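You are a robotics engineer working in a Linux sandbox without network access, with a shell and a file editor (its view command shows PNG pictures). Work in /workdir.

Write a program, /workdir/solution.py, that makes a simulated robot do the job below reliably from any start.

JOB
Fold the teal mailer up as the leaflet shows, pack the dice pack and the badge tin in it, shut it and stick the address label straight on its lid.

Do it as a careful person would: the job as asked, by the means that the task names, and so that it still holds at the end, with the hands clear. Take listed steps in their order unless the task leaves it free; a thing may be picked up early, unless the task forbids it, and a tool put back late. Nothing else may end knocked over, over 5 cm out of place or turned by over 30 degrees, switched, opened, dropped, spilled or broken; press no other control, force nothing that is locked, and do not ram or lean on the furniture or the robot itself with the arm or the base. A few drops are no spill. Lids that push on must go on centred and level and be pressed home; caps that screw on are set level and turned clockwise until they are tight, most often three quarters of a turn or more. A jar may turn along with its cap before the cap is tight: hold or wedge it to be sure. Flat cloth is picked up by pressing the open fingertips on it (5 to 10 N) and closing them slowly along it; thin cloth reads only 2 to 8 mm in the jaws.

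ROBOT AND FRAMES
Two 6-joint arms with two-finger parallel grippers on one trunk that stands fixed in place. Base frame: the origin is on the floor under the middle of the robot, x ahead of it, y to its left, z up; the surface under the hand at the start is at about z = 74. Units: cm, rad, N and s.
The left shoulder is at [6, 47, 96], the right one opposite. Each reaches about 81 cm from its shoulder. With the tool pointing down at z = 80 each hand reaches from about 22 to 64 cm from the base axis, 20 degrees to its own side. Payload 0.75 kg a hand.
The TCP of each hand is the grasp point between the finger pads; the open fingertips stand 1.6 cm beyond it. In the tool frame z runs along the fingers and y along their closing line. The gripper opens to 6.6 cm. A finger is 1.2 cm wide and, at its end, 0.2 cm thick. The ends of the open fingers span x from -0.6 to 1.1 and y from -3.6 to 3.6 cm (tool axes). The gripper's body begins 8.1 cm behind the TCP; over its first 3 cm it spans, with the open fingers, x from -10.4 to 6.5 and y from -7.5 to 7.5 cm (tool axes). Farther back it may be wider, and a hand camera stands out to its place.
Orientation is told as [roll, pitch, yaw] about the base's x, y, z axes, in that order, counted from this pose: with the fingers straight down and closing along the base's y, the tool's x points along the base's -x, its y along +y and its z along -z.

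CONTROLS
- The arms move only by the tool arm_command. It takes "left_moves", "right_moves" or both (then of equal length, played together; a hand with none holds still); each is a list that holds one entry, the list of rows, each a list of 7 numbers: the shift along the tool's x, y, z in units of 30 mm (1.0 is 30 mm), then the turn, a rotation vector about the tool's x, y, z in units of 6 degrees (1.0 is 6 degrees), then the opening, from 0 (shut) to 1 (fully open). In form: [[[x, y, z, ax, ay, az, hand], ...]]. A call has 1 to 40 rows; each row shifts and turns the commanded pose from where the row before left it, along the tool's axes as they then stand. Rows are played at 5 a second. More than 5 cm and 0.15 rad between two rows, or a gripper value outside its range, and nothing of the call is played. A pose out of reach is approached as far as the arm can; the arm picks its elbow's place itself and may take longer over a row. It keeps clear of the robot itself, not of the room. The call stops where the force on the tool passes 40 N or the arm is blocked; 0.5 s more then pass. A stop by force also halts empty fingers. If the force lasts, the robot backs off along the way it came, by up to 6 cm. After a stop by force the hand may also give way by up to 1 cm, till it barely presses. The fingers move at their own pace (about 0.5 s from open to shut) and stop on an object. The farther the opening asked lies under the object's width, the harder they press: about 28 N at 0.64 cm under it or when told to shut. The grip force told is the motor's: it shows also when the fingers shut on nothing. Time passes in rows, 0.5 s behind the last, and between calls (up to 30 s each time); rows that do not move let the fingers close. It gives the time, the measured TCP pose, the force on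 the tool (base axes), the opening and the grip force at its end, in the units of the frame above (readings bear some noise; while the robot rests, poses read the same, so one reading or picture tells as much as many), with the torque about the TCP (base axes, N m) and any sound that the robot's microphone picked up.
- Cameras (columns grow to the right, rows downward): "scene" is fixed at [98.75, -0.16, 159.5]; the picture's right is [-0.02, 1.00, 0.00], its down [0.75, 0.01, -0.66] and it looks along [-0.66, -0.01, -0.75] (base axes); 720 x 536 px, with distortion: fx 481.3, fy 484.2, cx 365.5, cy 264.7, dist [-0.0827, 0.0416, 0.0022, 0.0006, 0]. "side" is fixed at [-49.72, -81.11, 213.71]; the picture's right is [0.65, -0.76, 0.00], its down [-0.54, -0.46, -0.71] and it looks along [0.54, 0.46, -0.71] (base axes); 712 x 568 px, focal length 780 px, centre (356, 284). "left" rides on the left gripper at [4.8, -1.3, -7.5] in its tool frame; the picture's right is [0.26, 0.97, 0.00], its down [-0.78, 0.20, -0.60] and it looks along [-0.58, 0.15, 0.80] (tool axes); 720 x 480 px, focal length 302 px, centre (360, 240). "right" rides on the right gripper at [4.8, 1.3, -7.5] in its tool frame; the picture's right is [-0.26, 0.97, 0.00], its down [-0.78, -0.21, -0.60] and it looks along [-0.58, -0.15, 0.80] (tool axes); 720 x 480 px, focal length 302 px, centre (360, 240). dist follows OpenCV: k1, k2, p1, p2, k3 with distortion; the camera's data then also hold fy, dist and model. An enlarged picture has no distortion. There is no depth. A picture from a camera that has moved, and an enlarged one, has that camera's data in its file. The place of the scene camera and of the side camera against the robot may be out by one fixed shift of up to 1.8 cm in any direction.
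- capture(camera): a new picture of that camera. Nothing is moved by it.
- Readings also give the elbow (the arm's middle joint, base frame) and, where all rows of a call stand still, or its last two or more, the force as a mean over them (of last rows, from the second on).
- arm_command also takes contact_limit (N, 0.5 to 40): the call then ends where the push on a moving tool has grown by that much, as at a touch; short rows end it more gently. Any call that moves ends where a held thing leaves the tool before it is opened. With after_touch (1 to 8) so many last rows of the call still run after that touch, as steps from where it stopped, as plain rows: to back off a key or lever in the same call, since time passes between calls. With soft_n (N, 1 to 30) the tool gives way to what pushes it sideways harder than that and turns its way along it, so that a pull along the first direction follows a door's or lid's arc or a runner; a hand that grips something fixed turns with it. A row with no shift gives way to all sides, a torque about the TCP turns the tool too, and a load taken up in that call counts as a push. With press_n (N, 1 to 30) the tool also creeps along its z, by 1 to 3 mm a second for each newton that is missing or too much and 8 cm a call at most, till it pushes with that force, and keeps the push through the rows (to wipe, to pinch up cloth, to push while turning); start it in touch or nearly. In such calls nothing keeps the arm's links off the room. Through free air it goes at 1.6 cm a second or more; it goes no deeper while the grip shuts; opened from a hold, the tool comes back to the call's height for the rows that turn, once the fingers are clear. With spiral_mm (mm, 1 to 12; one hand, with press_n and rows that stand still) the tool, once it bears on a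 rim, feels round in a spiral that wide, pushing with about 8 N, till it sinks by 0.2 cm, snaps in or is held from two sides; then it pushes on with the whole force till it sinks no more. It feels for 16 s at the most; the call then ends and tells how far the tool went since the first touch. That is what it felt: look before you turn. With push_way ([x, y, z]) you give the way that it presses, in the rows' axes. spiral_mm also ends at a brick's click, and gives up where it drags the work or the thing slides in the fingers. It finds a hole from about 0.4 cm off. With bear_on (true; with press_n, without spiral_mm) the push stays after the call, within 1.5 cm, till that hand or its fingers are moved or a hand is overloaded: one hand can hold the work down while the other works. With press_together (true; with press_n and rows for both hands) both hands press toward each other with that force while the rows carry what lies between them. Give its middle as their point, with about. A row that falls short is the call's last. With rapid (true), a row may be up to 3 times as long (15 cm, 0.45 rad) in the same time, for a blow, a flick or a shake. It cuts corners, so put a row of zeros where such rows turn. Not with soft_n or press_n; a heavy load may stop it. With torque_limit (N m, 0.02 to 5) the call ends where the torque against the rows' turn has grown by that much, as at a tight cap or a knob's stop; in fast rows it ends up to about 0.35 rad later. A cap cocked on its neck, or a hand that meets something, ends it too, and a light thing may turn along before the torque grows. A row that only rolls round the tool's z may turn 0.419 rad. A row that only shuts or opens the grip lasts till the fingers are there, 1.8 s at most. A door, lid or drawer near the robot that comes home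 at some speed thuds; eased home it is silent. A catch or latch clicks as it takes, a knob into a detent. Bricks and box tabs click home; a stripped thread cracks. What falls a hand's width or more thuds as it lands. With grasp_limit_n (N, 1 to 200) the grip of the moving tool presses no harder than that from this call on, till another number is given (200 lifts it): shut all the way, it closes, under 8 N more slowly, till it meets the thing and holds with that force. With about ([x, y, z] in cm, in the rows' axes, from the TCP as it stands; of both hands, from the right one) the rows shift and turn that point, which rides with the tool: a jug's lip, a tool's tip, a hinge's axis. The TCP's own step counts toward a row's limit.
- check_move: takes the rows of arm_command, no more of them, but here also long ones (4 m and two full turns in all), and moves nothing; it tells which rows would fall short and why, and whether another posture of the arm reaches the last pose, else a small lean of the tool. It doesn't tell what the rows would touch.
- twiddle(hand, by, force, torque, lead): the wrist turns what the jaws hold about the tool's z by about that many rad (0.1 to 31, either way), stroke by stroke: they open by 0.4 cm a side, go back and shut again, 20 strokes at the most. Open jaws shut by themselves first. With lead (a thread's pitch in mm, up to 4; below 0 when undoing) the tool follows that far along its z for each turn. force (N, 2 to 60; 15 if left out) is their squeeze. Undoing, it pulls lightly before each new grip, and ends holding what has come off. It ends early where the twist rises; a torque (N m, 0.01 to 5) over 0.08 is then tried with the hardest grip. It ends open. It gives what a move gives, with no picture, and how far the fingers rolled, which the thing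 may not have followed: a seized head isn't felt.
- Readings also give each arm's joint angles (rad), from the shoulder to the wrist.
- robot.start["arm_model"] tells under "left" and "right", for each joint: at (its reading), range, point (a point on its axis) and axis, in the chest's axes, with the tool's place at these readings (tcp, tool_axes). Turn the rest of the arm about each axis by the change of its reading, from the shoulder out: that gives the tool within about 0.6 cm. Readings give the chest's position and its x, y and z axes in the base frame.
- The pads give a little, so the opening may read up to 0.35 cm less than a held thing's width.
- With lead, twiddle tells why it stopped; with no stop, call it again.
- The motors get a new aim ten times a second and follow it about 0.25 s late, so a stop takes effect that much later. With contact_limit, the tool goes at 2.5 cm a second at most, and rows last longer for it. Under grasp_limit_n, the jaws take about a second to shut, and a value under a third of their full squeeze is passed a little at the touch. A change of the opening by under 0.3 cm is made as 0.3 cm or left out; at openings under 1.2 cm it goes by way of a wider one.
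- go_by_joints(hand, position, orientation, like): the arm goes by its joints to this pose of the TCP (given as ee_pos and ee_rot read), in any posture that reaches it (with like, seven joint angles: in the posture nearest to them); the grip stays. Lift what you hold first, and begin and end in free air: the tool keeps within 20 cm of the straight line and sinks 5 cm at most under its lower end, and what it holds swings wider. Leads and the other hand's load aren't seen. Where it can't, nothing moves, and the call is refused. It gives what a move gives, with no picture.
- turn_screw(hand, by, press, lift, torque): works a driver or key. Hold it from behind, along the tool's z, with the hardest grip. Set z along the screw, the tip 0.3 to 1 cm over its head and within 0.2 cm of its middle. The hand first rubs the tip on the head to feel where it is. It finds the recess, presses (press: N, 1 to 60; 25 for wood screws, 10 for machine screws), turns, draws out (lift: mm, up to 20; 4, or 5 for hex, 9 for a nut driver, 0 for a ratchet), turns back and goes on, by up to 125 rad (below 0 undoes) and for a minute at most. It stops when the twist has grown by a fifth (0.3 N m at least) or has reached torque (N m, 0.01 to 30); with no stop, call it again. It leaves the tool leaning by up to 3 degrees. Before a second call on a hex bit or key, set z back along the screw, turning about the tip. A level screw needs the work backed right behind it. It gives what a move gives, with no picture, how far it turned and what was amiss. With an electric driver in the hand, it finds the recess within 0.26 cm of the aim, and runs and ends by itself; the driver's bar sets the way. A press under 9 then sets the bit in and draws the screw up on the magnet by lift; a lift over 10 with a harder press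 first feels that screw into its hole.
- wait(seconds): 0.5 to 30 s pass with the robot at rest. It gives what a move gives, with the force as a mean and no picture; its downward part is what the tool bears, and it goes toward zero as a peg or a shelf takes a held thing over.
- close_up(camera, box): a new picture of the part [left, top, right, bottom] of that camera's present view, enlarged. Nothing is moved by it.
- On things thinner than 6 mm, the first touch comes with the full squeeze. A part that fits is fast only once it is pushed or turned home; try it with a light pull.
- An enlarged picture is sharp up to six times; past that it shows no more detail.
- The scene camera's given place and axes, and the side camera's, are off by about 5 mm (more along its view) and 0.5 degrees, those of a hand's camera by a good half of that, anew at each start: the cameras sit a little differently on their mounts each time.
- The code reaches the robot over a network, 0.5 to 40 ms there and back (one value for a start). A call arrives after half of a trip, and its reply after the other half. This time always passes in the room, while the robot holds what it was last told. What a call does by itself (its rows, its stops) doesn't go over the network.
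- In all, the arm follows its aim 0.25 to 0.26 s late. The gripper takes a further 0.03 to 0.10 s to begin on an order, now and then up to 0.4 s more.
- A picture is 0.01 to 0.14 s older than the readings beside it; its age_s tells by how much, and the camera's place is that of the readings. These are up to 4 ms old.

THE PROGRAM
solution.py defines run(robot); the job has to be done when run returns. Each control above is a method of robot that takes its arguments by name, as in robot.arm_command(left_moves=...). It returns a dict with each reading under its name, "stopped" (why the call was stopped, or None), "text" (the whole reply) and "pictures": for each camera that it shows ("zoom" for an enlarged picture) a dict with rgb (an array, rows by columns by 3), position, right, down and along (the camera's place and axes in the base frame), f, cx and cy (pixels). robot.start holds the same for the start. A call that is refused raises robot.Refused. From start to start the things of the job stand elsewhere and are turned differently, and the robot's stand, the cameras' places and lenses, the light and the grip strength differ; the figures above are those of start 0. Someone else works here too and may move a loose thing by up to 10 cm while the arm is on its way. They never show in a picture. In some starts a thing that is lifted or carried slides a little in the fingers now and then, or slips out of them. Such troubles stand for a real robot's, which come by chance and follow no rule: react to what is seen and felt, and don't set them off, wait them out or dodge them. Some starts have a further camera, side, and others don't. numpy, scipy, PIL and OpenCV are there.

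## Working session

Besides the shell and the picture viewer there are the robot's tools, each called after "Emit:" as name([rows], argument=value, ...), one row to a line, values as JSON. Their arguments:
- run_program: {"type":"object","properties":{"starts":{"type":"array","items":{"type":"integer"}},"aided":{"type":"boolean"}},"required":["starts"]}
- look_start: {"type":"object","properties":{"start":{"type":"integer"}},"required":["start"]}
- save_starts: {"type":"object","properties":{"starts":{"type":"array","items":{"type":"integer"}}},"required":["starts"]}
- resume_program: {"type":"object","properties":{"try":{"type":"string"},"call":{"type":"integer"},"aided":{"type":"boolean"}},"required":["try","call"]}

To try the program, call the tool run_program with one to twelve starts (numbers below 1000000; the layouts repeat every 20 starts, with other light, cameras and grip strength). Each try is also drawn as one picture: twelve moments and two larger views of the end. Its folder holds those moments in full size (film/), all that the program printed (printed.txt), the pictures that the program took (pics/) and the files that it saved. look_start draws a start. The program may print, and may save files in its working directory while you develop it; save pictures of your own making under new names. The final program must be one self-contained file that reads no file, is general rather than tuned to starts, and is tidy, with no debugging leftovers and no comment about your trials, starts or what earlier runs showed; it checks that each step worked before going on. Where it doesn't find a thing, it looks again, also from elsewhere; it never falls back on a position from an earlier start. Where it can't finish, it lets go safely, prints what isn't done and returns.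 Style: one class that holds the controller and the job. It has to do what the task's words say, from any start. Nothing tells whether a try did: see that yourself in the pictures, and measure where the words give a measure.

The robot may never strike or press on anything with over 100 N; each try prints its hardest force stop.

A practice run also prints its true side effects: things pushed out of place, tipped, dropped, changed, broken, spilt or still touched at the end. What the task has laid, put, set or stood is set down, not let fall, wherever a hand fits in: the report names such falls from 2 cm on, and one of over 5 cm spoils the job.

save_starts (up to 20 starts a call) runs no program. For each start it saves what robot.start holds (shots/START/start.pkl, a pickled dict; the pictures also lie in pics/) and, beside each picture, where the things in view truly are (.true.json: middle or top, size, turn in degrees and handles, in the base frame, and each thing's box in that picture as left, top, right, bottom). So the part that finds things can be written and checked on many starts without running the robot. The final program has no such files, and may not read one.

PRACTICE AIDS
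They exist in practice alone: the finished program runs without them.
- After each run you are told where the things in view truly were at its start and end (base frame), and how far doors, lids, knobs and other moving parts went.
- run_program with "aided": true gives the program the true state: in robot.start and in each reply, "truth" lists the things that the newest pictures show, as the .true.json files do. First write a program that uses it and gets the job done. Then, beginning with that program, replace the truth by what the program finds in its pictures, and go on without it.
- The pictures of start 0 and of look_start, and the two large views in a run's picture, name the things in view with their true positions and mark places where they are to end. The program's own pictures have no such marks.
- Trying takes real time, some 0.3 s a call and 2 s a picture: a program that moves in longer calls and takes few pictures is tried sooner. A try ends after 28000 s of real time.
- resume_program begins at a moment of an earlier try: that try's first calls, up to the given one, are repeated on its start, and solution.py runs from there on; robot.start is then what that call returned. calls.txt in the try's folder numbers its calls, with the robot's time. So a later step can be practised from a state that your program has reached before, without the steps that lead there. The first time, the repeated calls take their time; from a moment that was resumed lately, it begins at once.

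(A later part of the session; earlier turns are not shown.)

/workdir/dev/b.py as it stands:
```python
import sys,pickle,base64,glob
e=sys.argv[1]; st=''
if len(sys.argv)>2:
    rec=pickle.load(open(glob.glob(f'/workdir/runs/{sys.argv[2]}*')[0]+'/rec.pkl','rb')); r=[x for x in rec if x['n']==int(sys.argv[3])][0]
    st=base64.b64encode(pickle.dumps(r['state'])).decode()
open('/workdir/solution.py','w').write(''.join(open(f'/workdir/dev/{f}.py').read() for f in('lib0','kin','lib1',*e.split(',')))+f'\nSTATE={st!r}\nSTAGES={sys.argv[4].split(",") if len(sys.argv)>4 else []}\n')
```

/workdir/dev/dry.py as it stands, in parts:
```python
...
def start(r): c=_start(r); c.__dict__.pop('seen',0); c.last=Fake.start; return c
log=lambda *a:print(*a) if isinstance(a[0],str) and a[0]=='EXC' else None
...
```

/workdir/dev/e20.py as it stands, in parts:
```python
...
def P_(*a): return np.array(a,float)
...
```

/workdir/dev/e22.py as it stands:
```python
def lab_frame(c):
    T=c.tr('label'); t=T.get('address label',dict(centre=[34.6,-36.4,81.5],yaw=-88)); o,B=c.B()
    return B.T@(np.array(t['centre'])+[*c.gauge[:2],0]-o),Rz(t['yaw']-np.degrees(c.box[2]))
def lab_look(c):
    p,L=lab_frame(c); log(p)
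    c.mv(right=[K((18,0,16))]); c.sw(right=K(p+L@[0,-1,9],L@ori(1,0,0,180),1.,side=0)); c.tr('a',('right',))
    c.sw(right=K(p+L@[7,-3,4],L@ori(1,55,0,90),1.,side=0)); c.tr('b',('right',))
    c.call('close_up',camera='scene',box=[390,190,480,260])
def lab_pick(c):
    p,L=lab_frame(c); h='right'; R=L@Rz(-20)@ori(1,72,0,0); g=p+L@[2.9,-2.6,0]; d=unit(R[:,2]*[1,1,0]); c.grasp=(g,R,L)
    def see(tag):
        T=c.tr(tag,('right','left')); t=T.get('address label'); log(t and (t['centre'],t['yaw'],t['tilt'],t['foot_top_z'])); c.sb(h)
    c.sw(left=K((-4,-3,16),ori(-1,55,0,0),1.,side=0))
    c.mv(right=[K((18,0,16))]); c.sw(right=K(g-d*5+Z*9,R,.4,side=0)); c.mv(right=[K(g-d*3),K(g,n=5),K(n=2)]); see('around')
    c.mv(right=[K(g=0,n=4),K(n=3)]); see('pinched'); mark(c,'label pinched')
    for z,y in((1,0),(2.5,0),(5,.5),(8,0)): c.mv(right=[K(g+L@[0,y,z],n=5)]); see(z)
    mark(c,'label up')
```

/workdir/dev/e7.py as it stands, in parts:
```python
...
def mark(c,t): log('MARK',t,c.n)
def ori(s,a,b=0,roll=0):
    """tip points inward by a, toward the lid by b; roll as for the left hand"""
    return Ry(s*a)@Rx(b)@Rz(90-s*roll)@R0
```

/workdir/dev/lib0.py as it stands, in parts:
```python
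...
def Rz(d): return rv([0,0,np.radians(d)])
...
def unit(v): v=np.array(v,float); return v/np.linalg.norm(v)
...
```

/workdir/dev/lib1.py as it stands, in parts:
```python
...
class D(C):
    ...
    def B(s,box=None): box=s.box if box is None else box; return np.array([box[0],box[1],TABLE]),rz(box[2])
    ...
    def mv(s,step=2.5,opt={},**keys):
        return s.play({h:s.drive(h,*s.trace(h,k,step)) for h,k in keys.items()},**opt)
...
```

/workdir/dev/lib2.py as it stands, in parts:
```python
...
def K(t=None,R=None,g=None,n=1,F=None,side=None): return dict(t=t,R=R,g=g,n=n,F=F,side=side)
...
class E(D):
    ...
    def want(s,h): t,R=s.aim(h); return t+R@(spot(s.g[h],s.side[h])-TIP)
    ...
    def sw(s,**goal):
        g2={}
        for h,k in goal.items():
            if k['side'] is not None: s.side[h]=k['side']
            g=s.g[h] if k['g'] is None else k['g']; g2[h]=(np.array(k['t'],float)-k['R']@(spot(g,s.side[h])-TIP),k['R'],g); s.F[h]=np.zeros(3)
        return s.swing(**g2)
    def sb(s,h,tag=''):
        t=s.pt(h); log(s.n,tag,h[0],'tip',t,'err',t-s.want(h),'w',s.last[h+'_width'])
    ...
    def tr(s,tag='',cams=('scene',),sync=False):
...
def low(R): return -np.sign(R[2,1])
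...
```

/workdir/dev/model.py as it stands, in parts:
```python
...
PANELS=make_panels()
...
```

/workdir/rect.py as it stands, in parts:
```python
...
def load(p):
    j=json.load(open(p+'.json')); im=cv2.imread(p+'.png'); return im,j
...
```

Emit:
resume_program(try="051_start14", call=340, aided=true)

```text
start 14: the program ran to its end; ended at 675 s after 23 calls; force stops 0; side effects: parcel label is still touched; picture: runs/053_start14/film.png
truly, at the start (base frame, cm): teal mailer middle [32.6, 1.7, 74.1], turned -103.0 degrees; dice pack middle [39.8, 39.2, 74.9], turned -36.0 degrees; teal mailer inside top [33.0, 1.7, 74.3], turned -103.0 degrees; badge tin middle [49.3, 39.2, 74.8], turned -11.0 degrees; address label middle [34.6, -36.4, 81.5], turned -88.0 degrees; teal mailer right back ear middle [38.1, -11.1, 74.1], turned to 0.0 degrees (shut 90.0, open 0.0); teal mailer right outer wall middle [29.9, -10.3, 74.1], turned to -0.0 degrees (shut 90.0, open 0.0); teal mailer right wall top middle [29.2, -13.5, 74.1], turned to 0.0 degrees (shut 90.0, open 0.0); teal mailer right inner wall middle [28.5, -16.6, 74.1], turned to 0.0 degrees (shut 90.0, open 0.0); teal mailer back wall middle [40.7, -0.1, 74.1], turned to -0.0 degrees (shut 90.0, open 0.0); teal mailer right front ear middle [22.1, -7.6, 74.1], turned to -0.0 degrees (shut 90.0, open 0.0); teal mailer right lid wing middle [46.5, -12.0, 74.1], turned to 0.0 degrees (shut 90.0, open 0.0); teal mailer left inner wall middle [36.6, 20.1, 74.1], turned to 0.0 degrees (shut 90.0, open 0.0); teal mailer left wall top middle [35.9, 17.0, 74.1], turned to 0.0 degrees (shut 90.0, open 0.0); teal mailer lid middle [48.7, -1.8, 74.1], turned to -0.0 degrees (shut 90.0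, open 0.0); teal mailer front wall middle [24.4, 3.5, 74.1], turned to 0.0 degrees (shut 90.0, open 0.0)
truly, at the end (base frame, cm): teal mailer middle [39.7, 2.0, 74.1], turned -91.0 degrees; address label middle [34.5, -36.7, 87.7], turned -87.0 degrees; teal mailer left wall top middle [39.9, 11.0, 80.1], turned to 86.3 degrees (shut 90.0, open 0.0); teal mailer lid middle [39.8, 2.0, 79.8], turned to 91.2 degrees (shut 90.0, open 0.0); teal mailer left lid wing middle [40.0, 10.0, 77.7], turned to 95.0 degrees (shut 90.0, open 0.0); teal mailer left front ear middle [36.9, 11.0, 77.0], turned to 89.5 degrees (shut 90.0, open 0.0); teal mailer left inner wall middle [39.9, 10.6, 77.2], turned to 93.0 degrees (shut 90.0, open 0.0); teal mailer left outer wall middle [39.9, 11.3, 77.1], turned to 89.5 degrees (shut 90.0, open 0.0); teal mailer front wall middle [34.3, 2.1, 77.1], turned to 89.2 degrees (shut 90.0, open 0.0); teal mailer tuck flap middle [34.6, 2.1, 77.0], turned to 88.4 degrees (shut 90.0, open 0.0); label feeder middle [39.4, -36.3, 77.7], turned -88.0 degrees; teal mailer back wall middle [45.1, 1.8, 77.1], turned to 91.2 degrees (shut 90.0, open 0.0); teal mailer right wall top middle [39.5, -7.1, 80.0], turned to 92.6 degrees (shut 90.0, open 0.0); teal mailer right inner wall middle [39.5, -6.7, 77.1], turned to 86.7 degrees (shut 90.0, open 0.0); teal mailer right outer wall middle [39.5, -7.4, 77.1], turned to 89.5 degrees (shut 90.0, open 0.0); teal mailer right back ear middle [47.1, -8.0, 77.0], turned to -69.8 degrees (shut 90.0, open 0.0)
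truly, parts that move: teal mailer right back ear turns from 90 (shut) to 0 (open) degrees: 0 at the start, -69.8 to 0 on the way, -69.8 at the end; teal mailer right outer wall turns from 90 (shut) to 0 (open) degrees: -0 at the start, -0 to 89.5 on the way, 89.5 at the end; teal mailer right wall top turns from 90 (shut) to 0 (open) degrees: 0 at the start, 0 to 92.6 on the way, 92.6 at the end; teal mailer right inner wall turns from 90 (shut) to 0 (open) degrees: 0 at the start, 0 to 86.7 on the way, 86.7 at the end; teal mailer back wall turns from 90 (shut) to 0 (open) degrees: -0 at the start, -0 to 91.2 on the way, 91.2 at the end; teal mailer right front ear turns from 90 (shut) to 0 (open) degrees: -0 at the start, -0 to 89.5 on the way, 89.5 at the end; teal mailer right lid wing turns from 90 (shut) to 0 (open) degrees: 0 at the start, 0 to 99.2 on the way, 99.2 at the end; teal mailer left inner wall turns from 90 (shut) to 0 (open) degrees: 0 at the start, 0 to 93 on the way, 93 at the end
```

```bash
cd /workdir && dev/l; dev/m . 3 520 '*right' 
```

```text
/workdir/runs/053_start14
341 T start None None None rbe=-69.8
342 T label None None None 
348 T around [39.7 2.0 74.1] -91.0 0 
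([34.6 -36.4 81.5] -88.0 0 [81.5 81.6])
348  r tip [41.29 -8.22 7.46] err [0.1 0.05 -0.04] w 2.59
351 T pinched [39.7 2.0 74.1] -91.0 0 
([34.6 -36.4 81.8] -88.0 0 [81.5 82.1])
351  r tip [41.26 -8.16 7.78] err [0.07 0.11 0.28] w 0.07
MARK label pinched 351
354 T 1 [39.7 2.0 74.1] -91.0 0 
([34.6 -36.3 82.1] -88.0 0 [81.5 82.7])
354  r tip [41.13 -8.19 8.27] err [-0.06 0.07 -0.23] w 0.0
357 T 2.5 [39.7 2.0 74.1] -91.0 0 
([34.6 -36.5 82.9] -88.0 18 [81.5 84.3])
357  r tip [41.16 -8.23 9.9] err [-0.03 0.03 -0.1] w 0.0
360 T 5 [39.7 2.0 74.1] -91.0 0 
([35.0 -36.6 84.6] -87.0 27 [82.5 86.8])
360  r tip [41.13 -7.77 12.38] err [-0.06 0 -0.12] w 0.0
363 T 8 [39.7 2.0 74.1] -91.0 0 
([34.5 -36.7 87.7] -87.0 27 [85.5 89.9])
363  r tip [41.23 -8.26 15.34] err [0.05 0.0 -0.16] w 0.0
MARK label up 363
```

View /workdir/v/a.png

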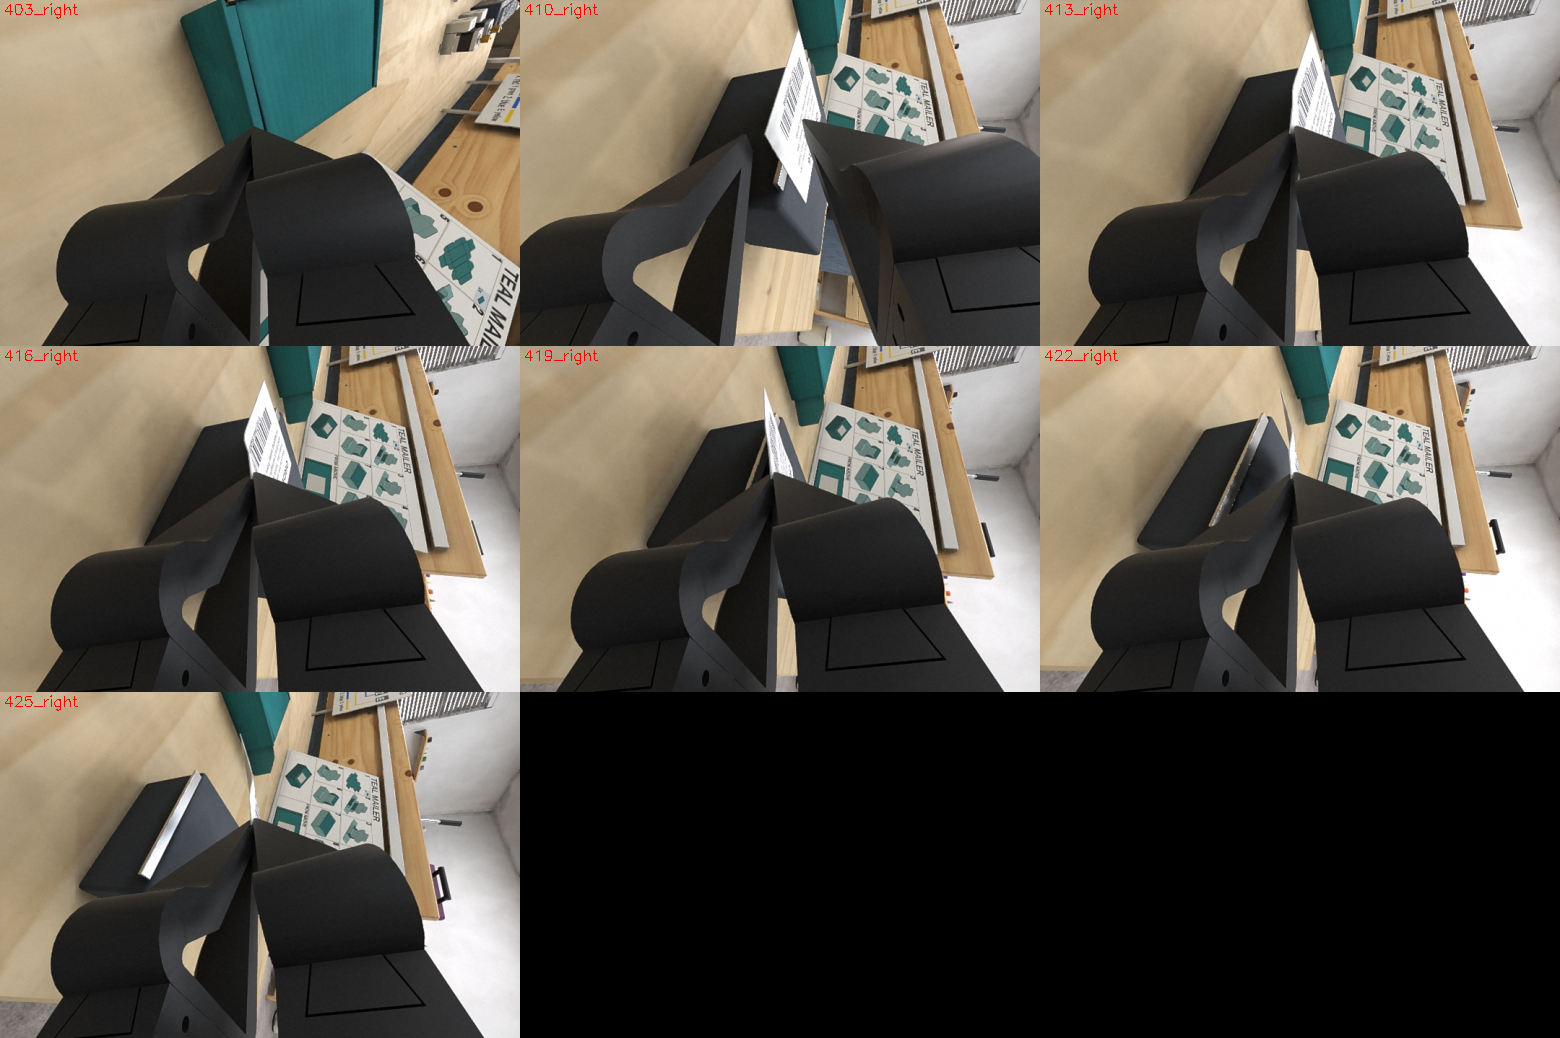

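```bash
cd /workdir && cat >> dev/e22.py <<'E'
def lab_put(c):
    h='right'; top=6.1; C=P_(1.8,-.3,top); g=C+[2.9,-2.6,0]; O=lambda lean:Rz(-20)@ori(1,lean,0,0); u=unit([-6.9,6.1,0]); c.busy=list(PANELS)
    def see(tag,cams=('right','left','scene')):
        T=c.tr(tag,cams); t=T.get('address label'); o,B=c.B()
        if t: log(B.T@(np.array(t['centre'])+[*c.gauge[:2],0]-o),round(t['yaw']-np.degrees(c.box[2]),1),t['tilt'],t['foot_top_z'])
    c.mv(left=[K((-8,-2,13),ori(-1,35,0,90),0)],right=[K(g+[8,0,8]),K(g+u*.6+Z*6,O(80))]); see('above')
    for z in(3.5,2.5,1.6,1.): c.mv(right=[K(g+u*(9.2-np.sqrt(9.2**2-min(z,3.3)**2))+Z*z,O(80 if z>1.2 else 78),n=4)]); c.sb(h); see(z,('left',))
    mark(c,'label down')
    R=ori(-1,25,0,0); P=lambda x,y,z=0:C+[x,y,z]
    c.mv(left=[K(P(-2,1.5,4),R,0,side=low(R)),K(P(-2,1.5,1),n=2),K(P(-2,1.5),F=-3*Z,n=4),K(P(0,-.3),n=4)]); c.sb('left'); see('pressed')
    c.mv(right=[K(g=.15,n=3,side=low(O(80)))]); see('open'); c.mv(right=[K(c.want(h)+Rz(-20)@[3,0,0],n=6)]); see('out'); c.mv(right=[K(g+[10,-3,6])])
    c.mv(left=[K(F=0,n=2),K(P(-2,0,5))]); see('free'); mark(c,'label free')
    c.sw(right=K((3,-2,13),ori(1,0,0,180),1.,side=0),left=K((-16,-2,14),R)); see('look',('right',))
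E
python3 dev/b.py lib2,model,e7,e13,e15,e17,e18,e19,e20,e21,e22 053 363 lab_put && python3 dev/dry.py
```

```text
(no output)
```

Emit:
resume_program(try="053_start14", call=363, aided=true)

```text
start 14: the program ran to its end; ended at 709 s after 33 calls; force stops 0; side effects: none; picture: runs/054_start14/film.png
truly, at the start (base frame, cm): teal mailer middle [32.6, 1.7, 74.1], turned -103.0 degrees; dice pack middle [39.8, 39.2, 74.9], turned -36.0 degrees; teal mailer inside top [33.0, 1.7, 74.3], turned -103.0 degrees; badge tin middle [49.3, 39.2, 74.8], turned -11.0 degrees; address label middle [34.6, -36.4, 81.5], turned -88.0 degrees; teal mailer right back ear middle [38.1, -11.1, 74.1], turned to 0.0 degrees (shut 90.0, open 0.0); teal mailer right outer wall middle [29.9, -10.3, 74.1], turned to -0.0 degrees (shut 90.0, open 0.0); teal mailer right wall top middle [29.2, -13.5, 74.1], turned to 0.0 degrees (shut 90.0, open 0.0); teal mailer right inner wall middle [28.5, -16.6, 74.1], turned to 0.0 degrees (shut 90.0, open 0.0); teal mailer back wall middle [40.7, -0.1, 74.1], turned to -0.0 degrees (shut 90.0, open 0.0); teal mailer right front ear middle [22.1, -7.6, 74.1], turned to -0.0 degrees (shut 90.0, open 0.0); teal mailer right lid wing middle [46.5, -12.0, 74.1], turned to 0.0 degrees (shut 90.0, open 0.0); teal mailer left inner wall middle [36.6, 20.1, 74.1], turned to 0.0 degrees (shut 90.0, open 0.0); teal mailer left wall top middle [35.9, 17.0, 74.1], turned to 0.0 degrees (shut 90.0, open 0.0); teal mailer lid middle [48.7, -1.8, 74.1], turned to -0.0 degrees (shut 90.0, open 0.0); teal mailer front wall middle [24.4, 3.5, 74.1], turned to 0.0 degrees (shut 90.0, open 0.0)
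truly, at the end (base frame, cm): address label middle [39.1, 0.3, 80.0], turned -91.0 degrees; teal mailer lid middle [39.8, 1.9, 79.8], turned to 91.4 degrees (shut 90.0, open 0.0); teal mailer right wall top middle [39.5, -7.2, 80.0], turned to 92.5 degrees (shut 90.0, open 0.0); teal mailer front wall middle [34.3, 2.0, 77.1], turned to 89.3 degrees (shut 90.0, open 0.0); teal mailer tuck flap middle [34.6, 2.0, 77.0], turned to 88.1 degrees (shut 90.0, open 0.0); teal mailer right lid wing middle [39.7, -6.0, 77.7], turned to 99.1 degrees (shut 90.0, open 0.0); teal mailer left wall top middle [39.9, 10.9, 80.1], turned to 86.3 degrees (shut 90.0, open 0.0); teal mailer right inner wall middle [39.5, -6.8, 77.1], turned to 86.8 degrees (shut 90.0, open 0.0); teal mailer right outer wall middle [39.5, -7.5, 77.1], turned to 89.5 degrees (shut 90.0, open 0.0); teal mailer back wall middle [45.1, 1.7, 77.1], turned to 91.1 degrees (shut 90.0, open 0.0); teal mailer left outer wall middle [39.9, 11.2, 77.1], turned to 89.5 degrees (shut 90.0, open 0.0); teal mailer left front ear middle [36.9, 10.9, 77.0], turned to 89.5 degrees (shut 90.0, open 0.0); teal mailer left lid wing middle [40.0, 9.9, 77.7], turned to 94.9 degrees (shut 90.0, open 0.0); teal mailer left inner wall middle [39.9, 10.5, 77.2], turned to 93.0 degrees (shut 90.0, open 0.0); teal mailer right back ear middle [47.1, -8.1, 77.0], turned to -69.7 degrees (shut 90.0, open 0.0); mailer leaflet middle [70.8, -0.8, 87.3], turned -90.0 degrees
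truly, parts that move: teal mailer right back ear turns from 90 (shut) to 0 (open) degrees: 0 at the start, -69.8 to 0 on the way, -69.7 at the end; teal mailer right outer wall turns from 90 (shut) to 0 (open) degrees: -0 at the start, -0 to 89.5 on the way, 89.5 at the end; teal mailer right wall top turns from 90 (shut) to 0 (open) degrees: 0 at the start, 0 to 92.6 on the way, 92.5 at the end; teal mailer right inner wall turns from 90 (shut) to 0 (open) degrees: 0 at the start, 0 to 86.8 on the way, 86.8 at the end; teal mailer back wall turns from 90 (shut) to 0 (open) degrees: -0 at the start, -0 to 91.2 on the way, 91.1 at the end; teal mailer right front ear turns from 90 (shut) to 0 (open) degrees: -0 at the start, -0 to 89.5 on the way, 89.5 at the end; teal mailer right lid wing turns from 90 (shut) to 0 (open) degrees: 0 at the start, 0 to 99.2 on the way, 99.1 at the end; teal mailer left inner wall turns from 90 (shut) to 0 (open) degrees: 0 at the start, 0 to 93 on the way, 93 at the end
```

```bash
cd /workdir && dev/l; dev/m . 4 400 '*left' '*right' 
```

```text
/workdir/runs/054_start14
364 T start [39.7 2.0 74.1] -91.0 0 
368 T above [39.7 2.0 74.1] -91.0 0 
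[1.1 -0.39 10.5] 0.5 20 [83.0 86.1]
369  r tip [4.03 -2.88 9.44] err [-0.21 -0.39 -0.16] w 0.0
370 T 3.5 [39.7 2.0 74.1] -91.0 0 
[1.0 -0.49 8.0] 0.5 21 [80.4 83.6]
371  r tip [4.26 -2.9 8.5] err [-0.18 -0.23 -0.1] w 0.0
372 T 2.5 [39.7 2.0 74.1] -91.0 0 
[1.2 -0.39 7.4] -0.5 16 [80.1 82.7]
373  r tip [4.44 -3.11 7.53] err [-0.16 -0.3 -0.17] w 0.0
374 T 1.6 [39.7 2.0 74.1] -91.0 0 
[1.3 -0.49 6.9] -1.5 11 [80.0 81.7]
375  r tip [4.41 -3.06 7.32] err [-0.24 -0.19 0.22] w 0.0
376 T 1.0 [39.7 2.0 74.1] -91.0 0 
[1.3 -0.49 6.8] -1.5 9 [80.0 81.5]
MARK label down 376
377  l tip [0.3 0.59 6.02] err [-1.5 1.19 -0.08] w 0.0
380 T pressed [39.8 1.9 74.1] -91.0 0 
[1.4 -0.39 6.7] -1.5 22 [79.8 81.6]
384 T open [39.7 1.9 74.1] -91.0 0 
[1.51 -0.59 7.1] -0.5 3 [79.8 82.4]
388 T out [39.7 1.9 74.1] -91.0 0 
[1.71 -0.58 6.0] -0.5 3 [79.8 80.1]
393 T free [39.7 1.9 74.1] -91.0 0 
[1.71 -0.58 6.0] -0.5 3 [79.8 80.1]
MARK label free 393
396 T look None None None 
[1.71 -0.58 6.0] -0.5 3 [79.8 80.1]
```

View /workdir/v/a.png

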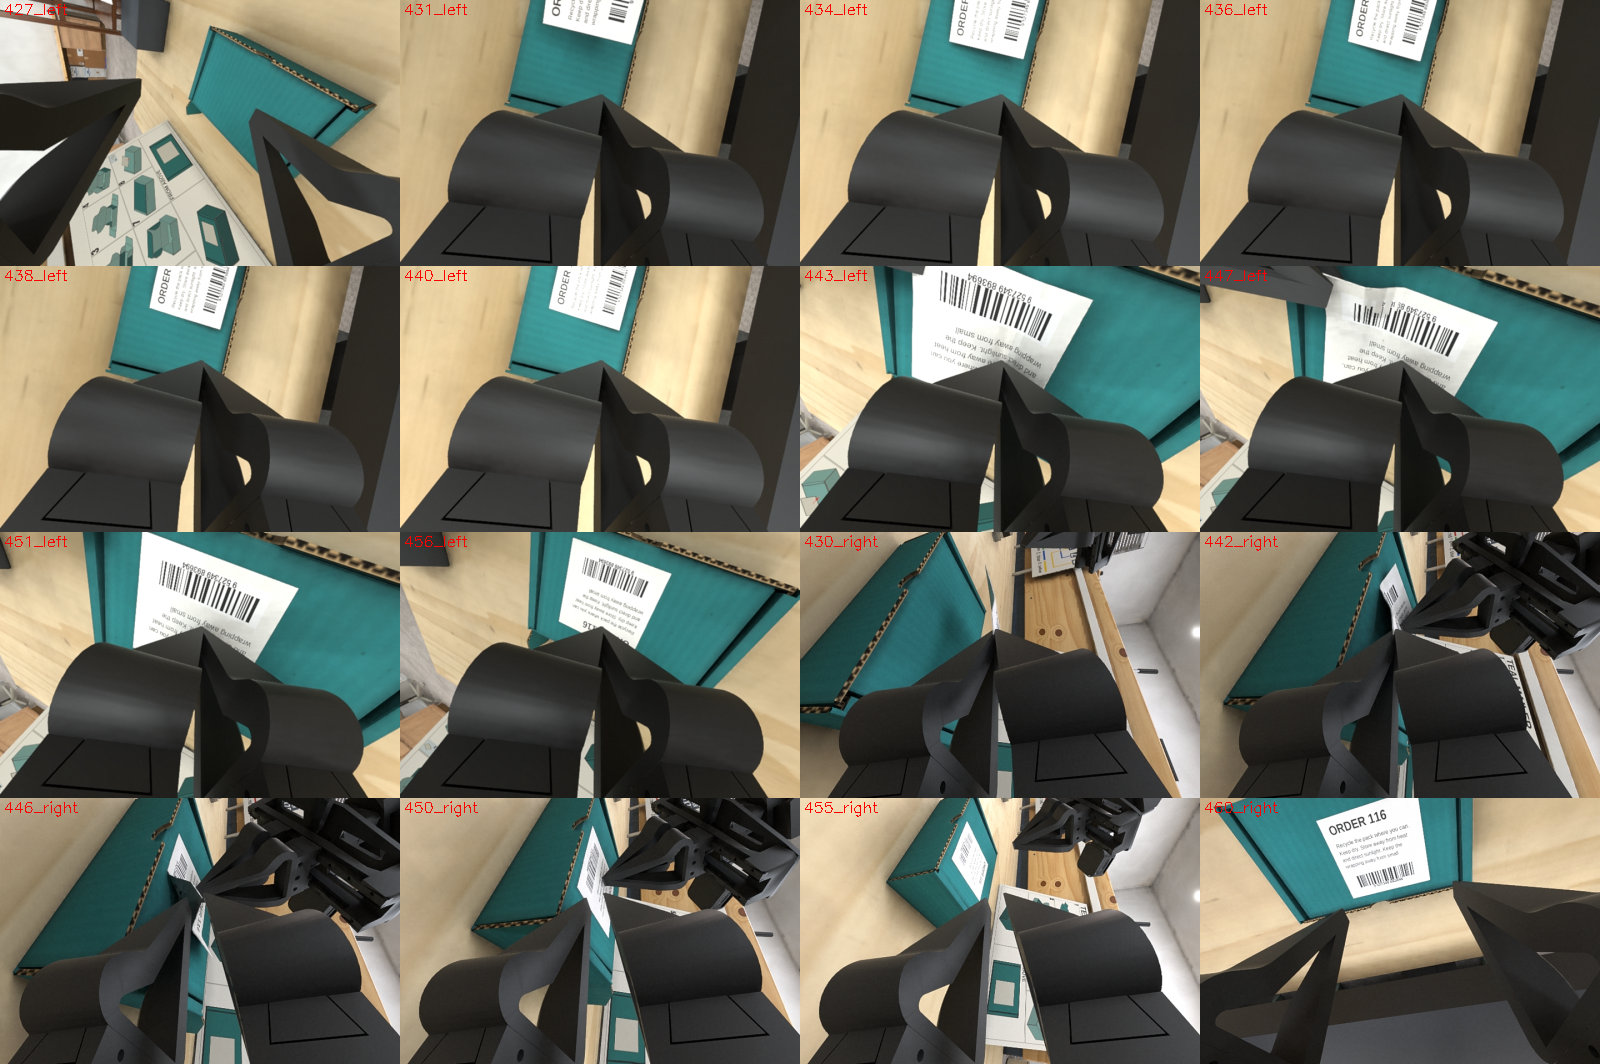

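```bash
cd /workdir
python3 - <<'E'
import pickle,numpy as np
from scipy.spatial.transform import Rotation as Rot
for k in range(20):
    s=pickle.load(open(f'/workdir/shots/{k}/start.pkl','rb')); o=[]
    for h in('left','right'):
        p=s['pictures'][h]; R=Rot.from_euler('xyz',s[h+'_ee_rot']).as_matrix()@np.diag([-1,1,-1])
        o.append((p['rgb'].shape[:2],round(p['f'],1),p['cx'],p['cy'],'dist' in p,np.round(R.T@(np.array(p['position'])-s[h+'_ee_pos']),2).tolist(),np.round(R.T@p['along'],3).tolist()))
    if k<3 or o[0][1]!=302.1 or o[0][4]: print(k,o)
    print(k,s['chest position'],np.round(s['left_ee_pos']),np.round(s['right_ee_pos']),o[0][5],o[1][6],list(s['pictures']))
print(list(s), list(p))
E
```

```text
0 [((480, 720), 302.1, 360.0, 240.0, False, [4.83, -1.34, -7.53], [-0.578, 0.152, 0.802]), ((480, 720), 302.1, 360.0, 240.0, False, [4.79, 1.28, -7.53], [-0.577, -0.155, 0.802])]
0 [0.01, -0.02, 96.0] [ 32.  15. 102.] [ 34. -10. 104.] [4.83, -1.34, -7.53] [-0.577, -0.155, 0.802] ['scene', 'right', 'left', 'side']
1 [((480, 720), 302.1, 360.0, 240.0, False, [4.83, -1.28, -7.5], [-0.578, 0.152, 0.802]), ((480, 720), 302.1, 360.0, 240.0, False, [4.79, 1.28, -7.55], [-0.576, -0.154, 0.803])]
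1 [0.02, 0.0, 96.0] [ 33.  13. 103.] [ 33. -13. 101.] [4.83, -1.28, -7.5] [-0.576, -0.154, 0.803] ['scene', 'right', 'left', 'side']
2 [((480, 720), 302.1, 360.0, 240.0, False, [4.8, -1.27, -7.54], [-0.578, 0.153, 0.801]), ((480, 720), 302.1, 360.0, 240.0, False, [4.83, 1.31, -7.48], [-0.578, -0.152, 0.801])]
2 [0.0, 0.01, 95.99] [ 39.  31. 105.] [ 28.  -5. 103.] [4.8, -1.27, -7.54] [-0.578, -0.152, 0.801] ['scene', 'right', 'left', 'side']
3 [-0.0, 0.01, 96.01] [ 34.  24. 104.] [ 29.  -4. 106.] [4.78, -1.27, -7.52] [-0.577, -0.153, 0.802] ['scene', 'right', 'left', 'side']
4 [-0.0, 0.0, 96.0] [ 38.  18. 101.] [ 34. -10. 100.] [4.84, -1.3, -7.53] [-0.577, -0.152, 0.803] ['scene', 'right', 'left', 'side']
5 [-0.01, -0.0, 96.02] [ 36.  22. 101.] [34. -9. 98.] [4.83, -1.28, -7.5] [-0.577, -0.154, 0.802] ['scene', 'right', 'left', 'side']
6 [0.0, -0.0, 96.02] [ 33.  13. 103.] [ 34. -11.  98.] [4.82, -1.27, -7.53] [-0.576, -0.154, 0.803] ['scene', 'right', 'left', 'side']
7 [-0.0, 0.01, 96.02] [ 37.  32. 105.] [ 35.  -3. 100.] [4.83, -1.29, -7.57] [-0.577, -0.152, 0.802] ['scene', 'right', 'left', 'side']
8 [-0.0, 0.01, 95.99] [45. 26. 98.] [ 32. -14. 105.] [4.86, -1.27, -7.51] [-0.576, -0.152, 0.803] ['scene', 'right', 'left', 'side']
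9 [0.01, -0.01, 96.0] [ 34.  25. 106.] [ 28.  -6. 106.] [4.81, -1.26, -7.52] [-0.577, -0.154, 0.802] ['scene', 'right', 'left', 'side']
10 [0.02, -0.01, 96.0] [ 35.  23. 107.] [ 34. -11.  98.] [4.79, -1.27, -7.54] [-0.577, -0.154, 0.802] ['scene', 'right', 'left', 'side']
11 [-0.01, -0.02, 96.01] [ 34.  11. 100.] [ 43. -28. 103.] [4.83, -1.26, -7.52] [-0.576, -0.153, 0.803] ['scene', 'right', 'left', 'side']
12 [0.01, 0.0, 96.0] [ 39.  25. 103.] [35. -6. 99.] [4.78, -1.27, -7.55] [-0.579, -0.154, 0.801] ['scene', 'right', 'left', 'side']
13 [0.02, -0.0, 95.99] [ 31.  17. 106.] [ 28.  -8. 108.] [4.88, -1.31, -7.52] [-0.578, -0.154, 0.802] ['scene', 'right', 'left', 'side']
14 [0.01, 0.02, 96.01] [ 35.  23. 103.] [ 34. -10.  98.] [4.8, -1.29, -7.55] [-0.577, -0.153, 0.802] ['scene', 'right', 'left', 'side']
15 [0.02, 0.01, 95.99] [ 33.  13. 105.] [ 32. -15. 106.] [4.82, -1.27, -7.53] [-0.576, -0.152, 0.803] ['scene', 'right', 'left', 'side']
16 [-0.01, -0.0, 96.0] [ 40.  32. 106.] [34. -8. 98.] [4.86, -1.32, -7.52] [-0.578, -0.154, 0.801] ['scene', 'right', 'left', 'side']
17 [0.0, -0.01, 96.01] [ 36.  22. 105.] [ 32. -15. 104.] [4.8, -1.24, -7.54] [-0.577, -0.152, 0.803] ['scene', 'right', 'left', 'side']
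18 [-0.01, -0.01, 95.99] [ 33.  13. 101.] [ 32. -15. 106.] [4.82, -1.29, -7.54] [-0.577, -0.152, 0.802] ['scene', 'right', 'left', 'side']
19 [0.01, -0.0, 96.04] [35. 23. 99.] [ 28.  -6. 103.] [4.81, -1.33, -7.53] [-0.577, -0.152, 0.802] ['scene', 'right', 'left', 'side']
['stopped', 'text', 'clock', 'left_ee_pos', 'left_ee_rot', 'left_ft_force', 'left_torque', 'left_width', 'left_finger_force', 'left_joint angles', 'left_elbow', 'right_ee_pos', 'right_ee_rot', 'right_ft_force', 'right_torque', 'right_width', 'right_finger_force', 'right_joint angles', 'right_elbow', 'chest position', 'chest axes', 'pictures', 'arm_model'] ['position', 'right', 'down', 'along', 'f', 'cx', 'cy', 'age_s', 'rgb']
```

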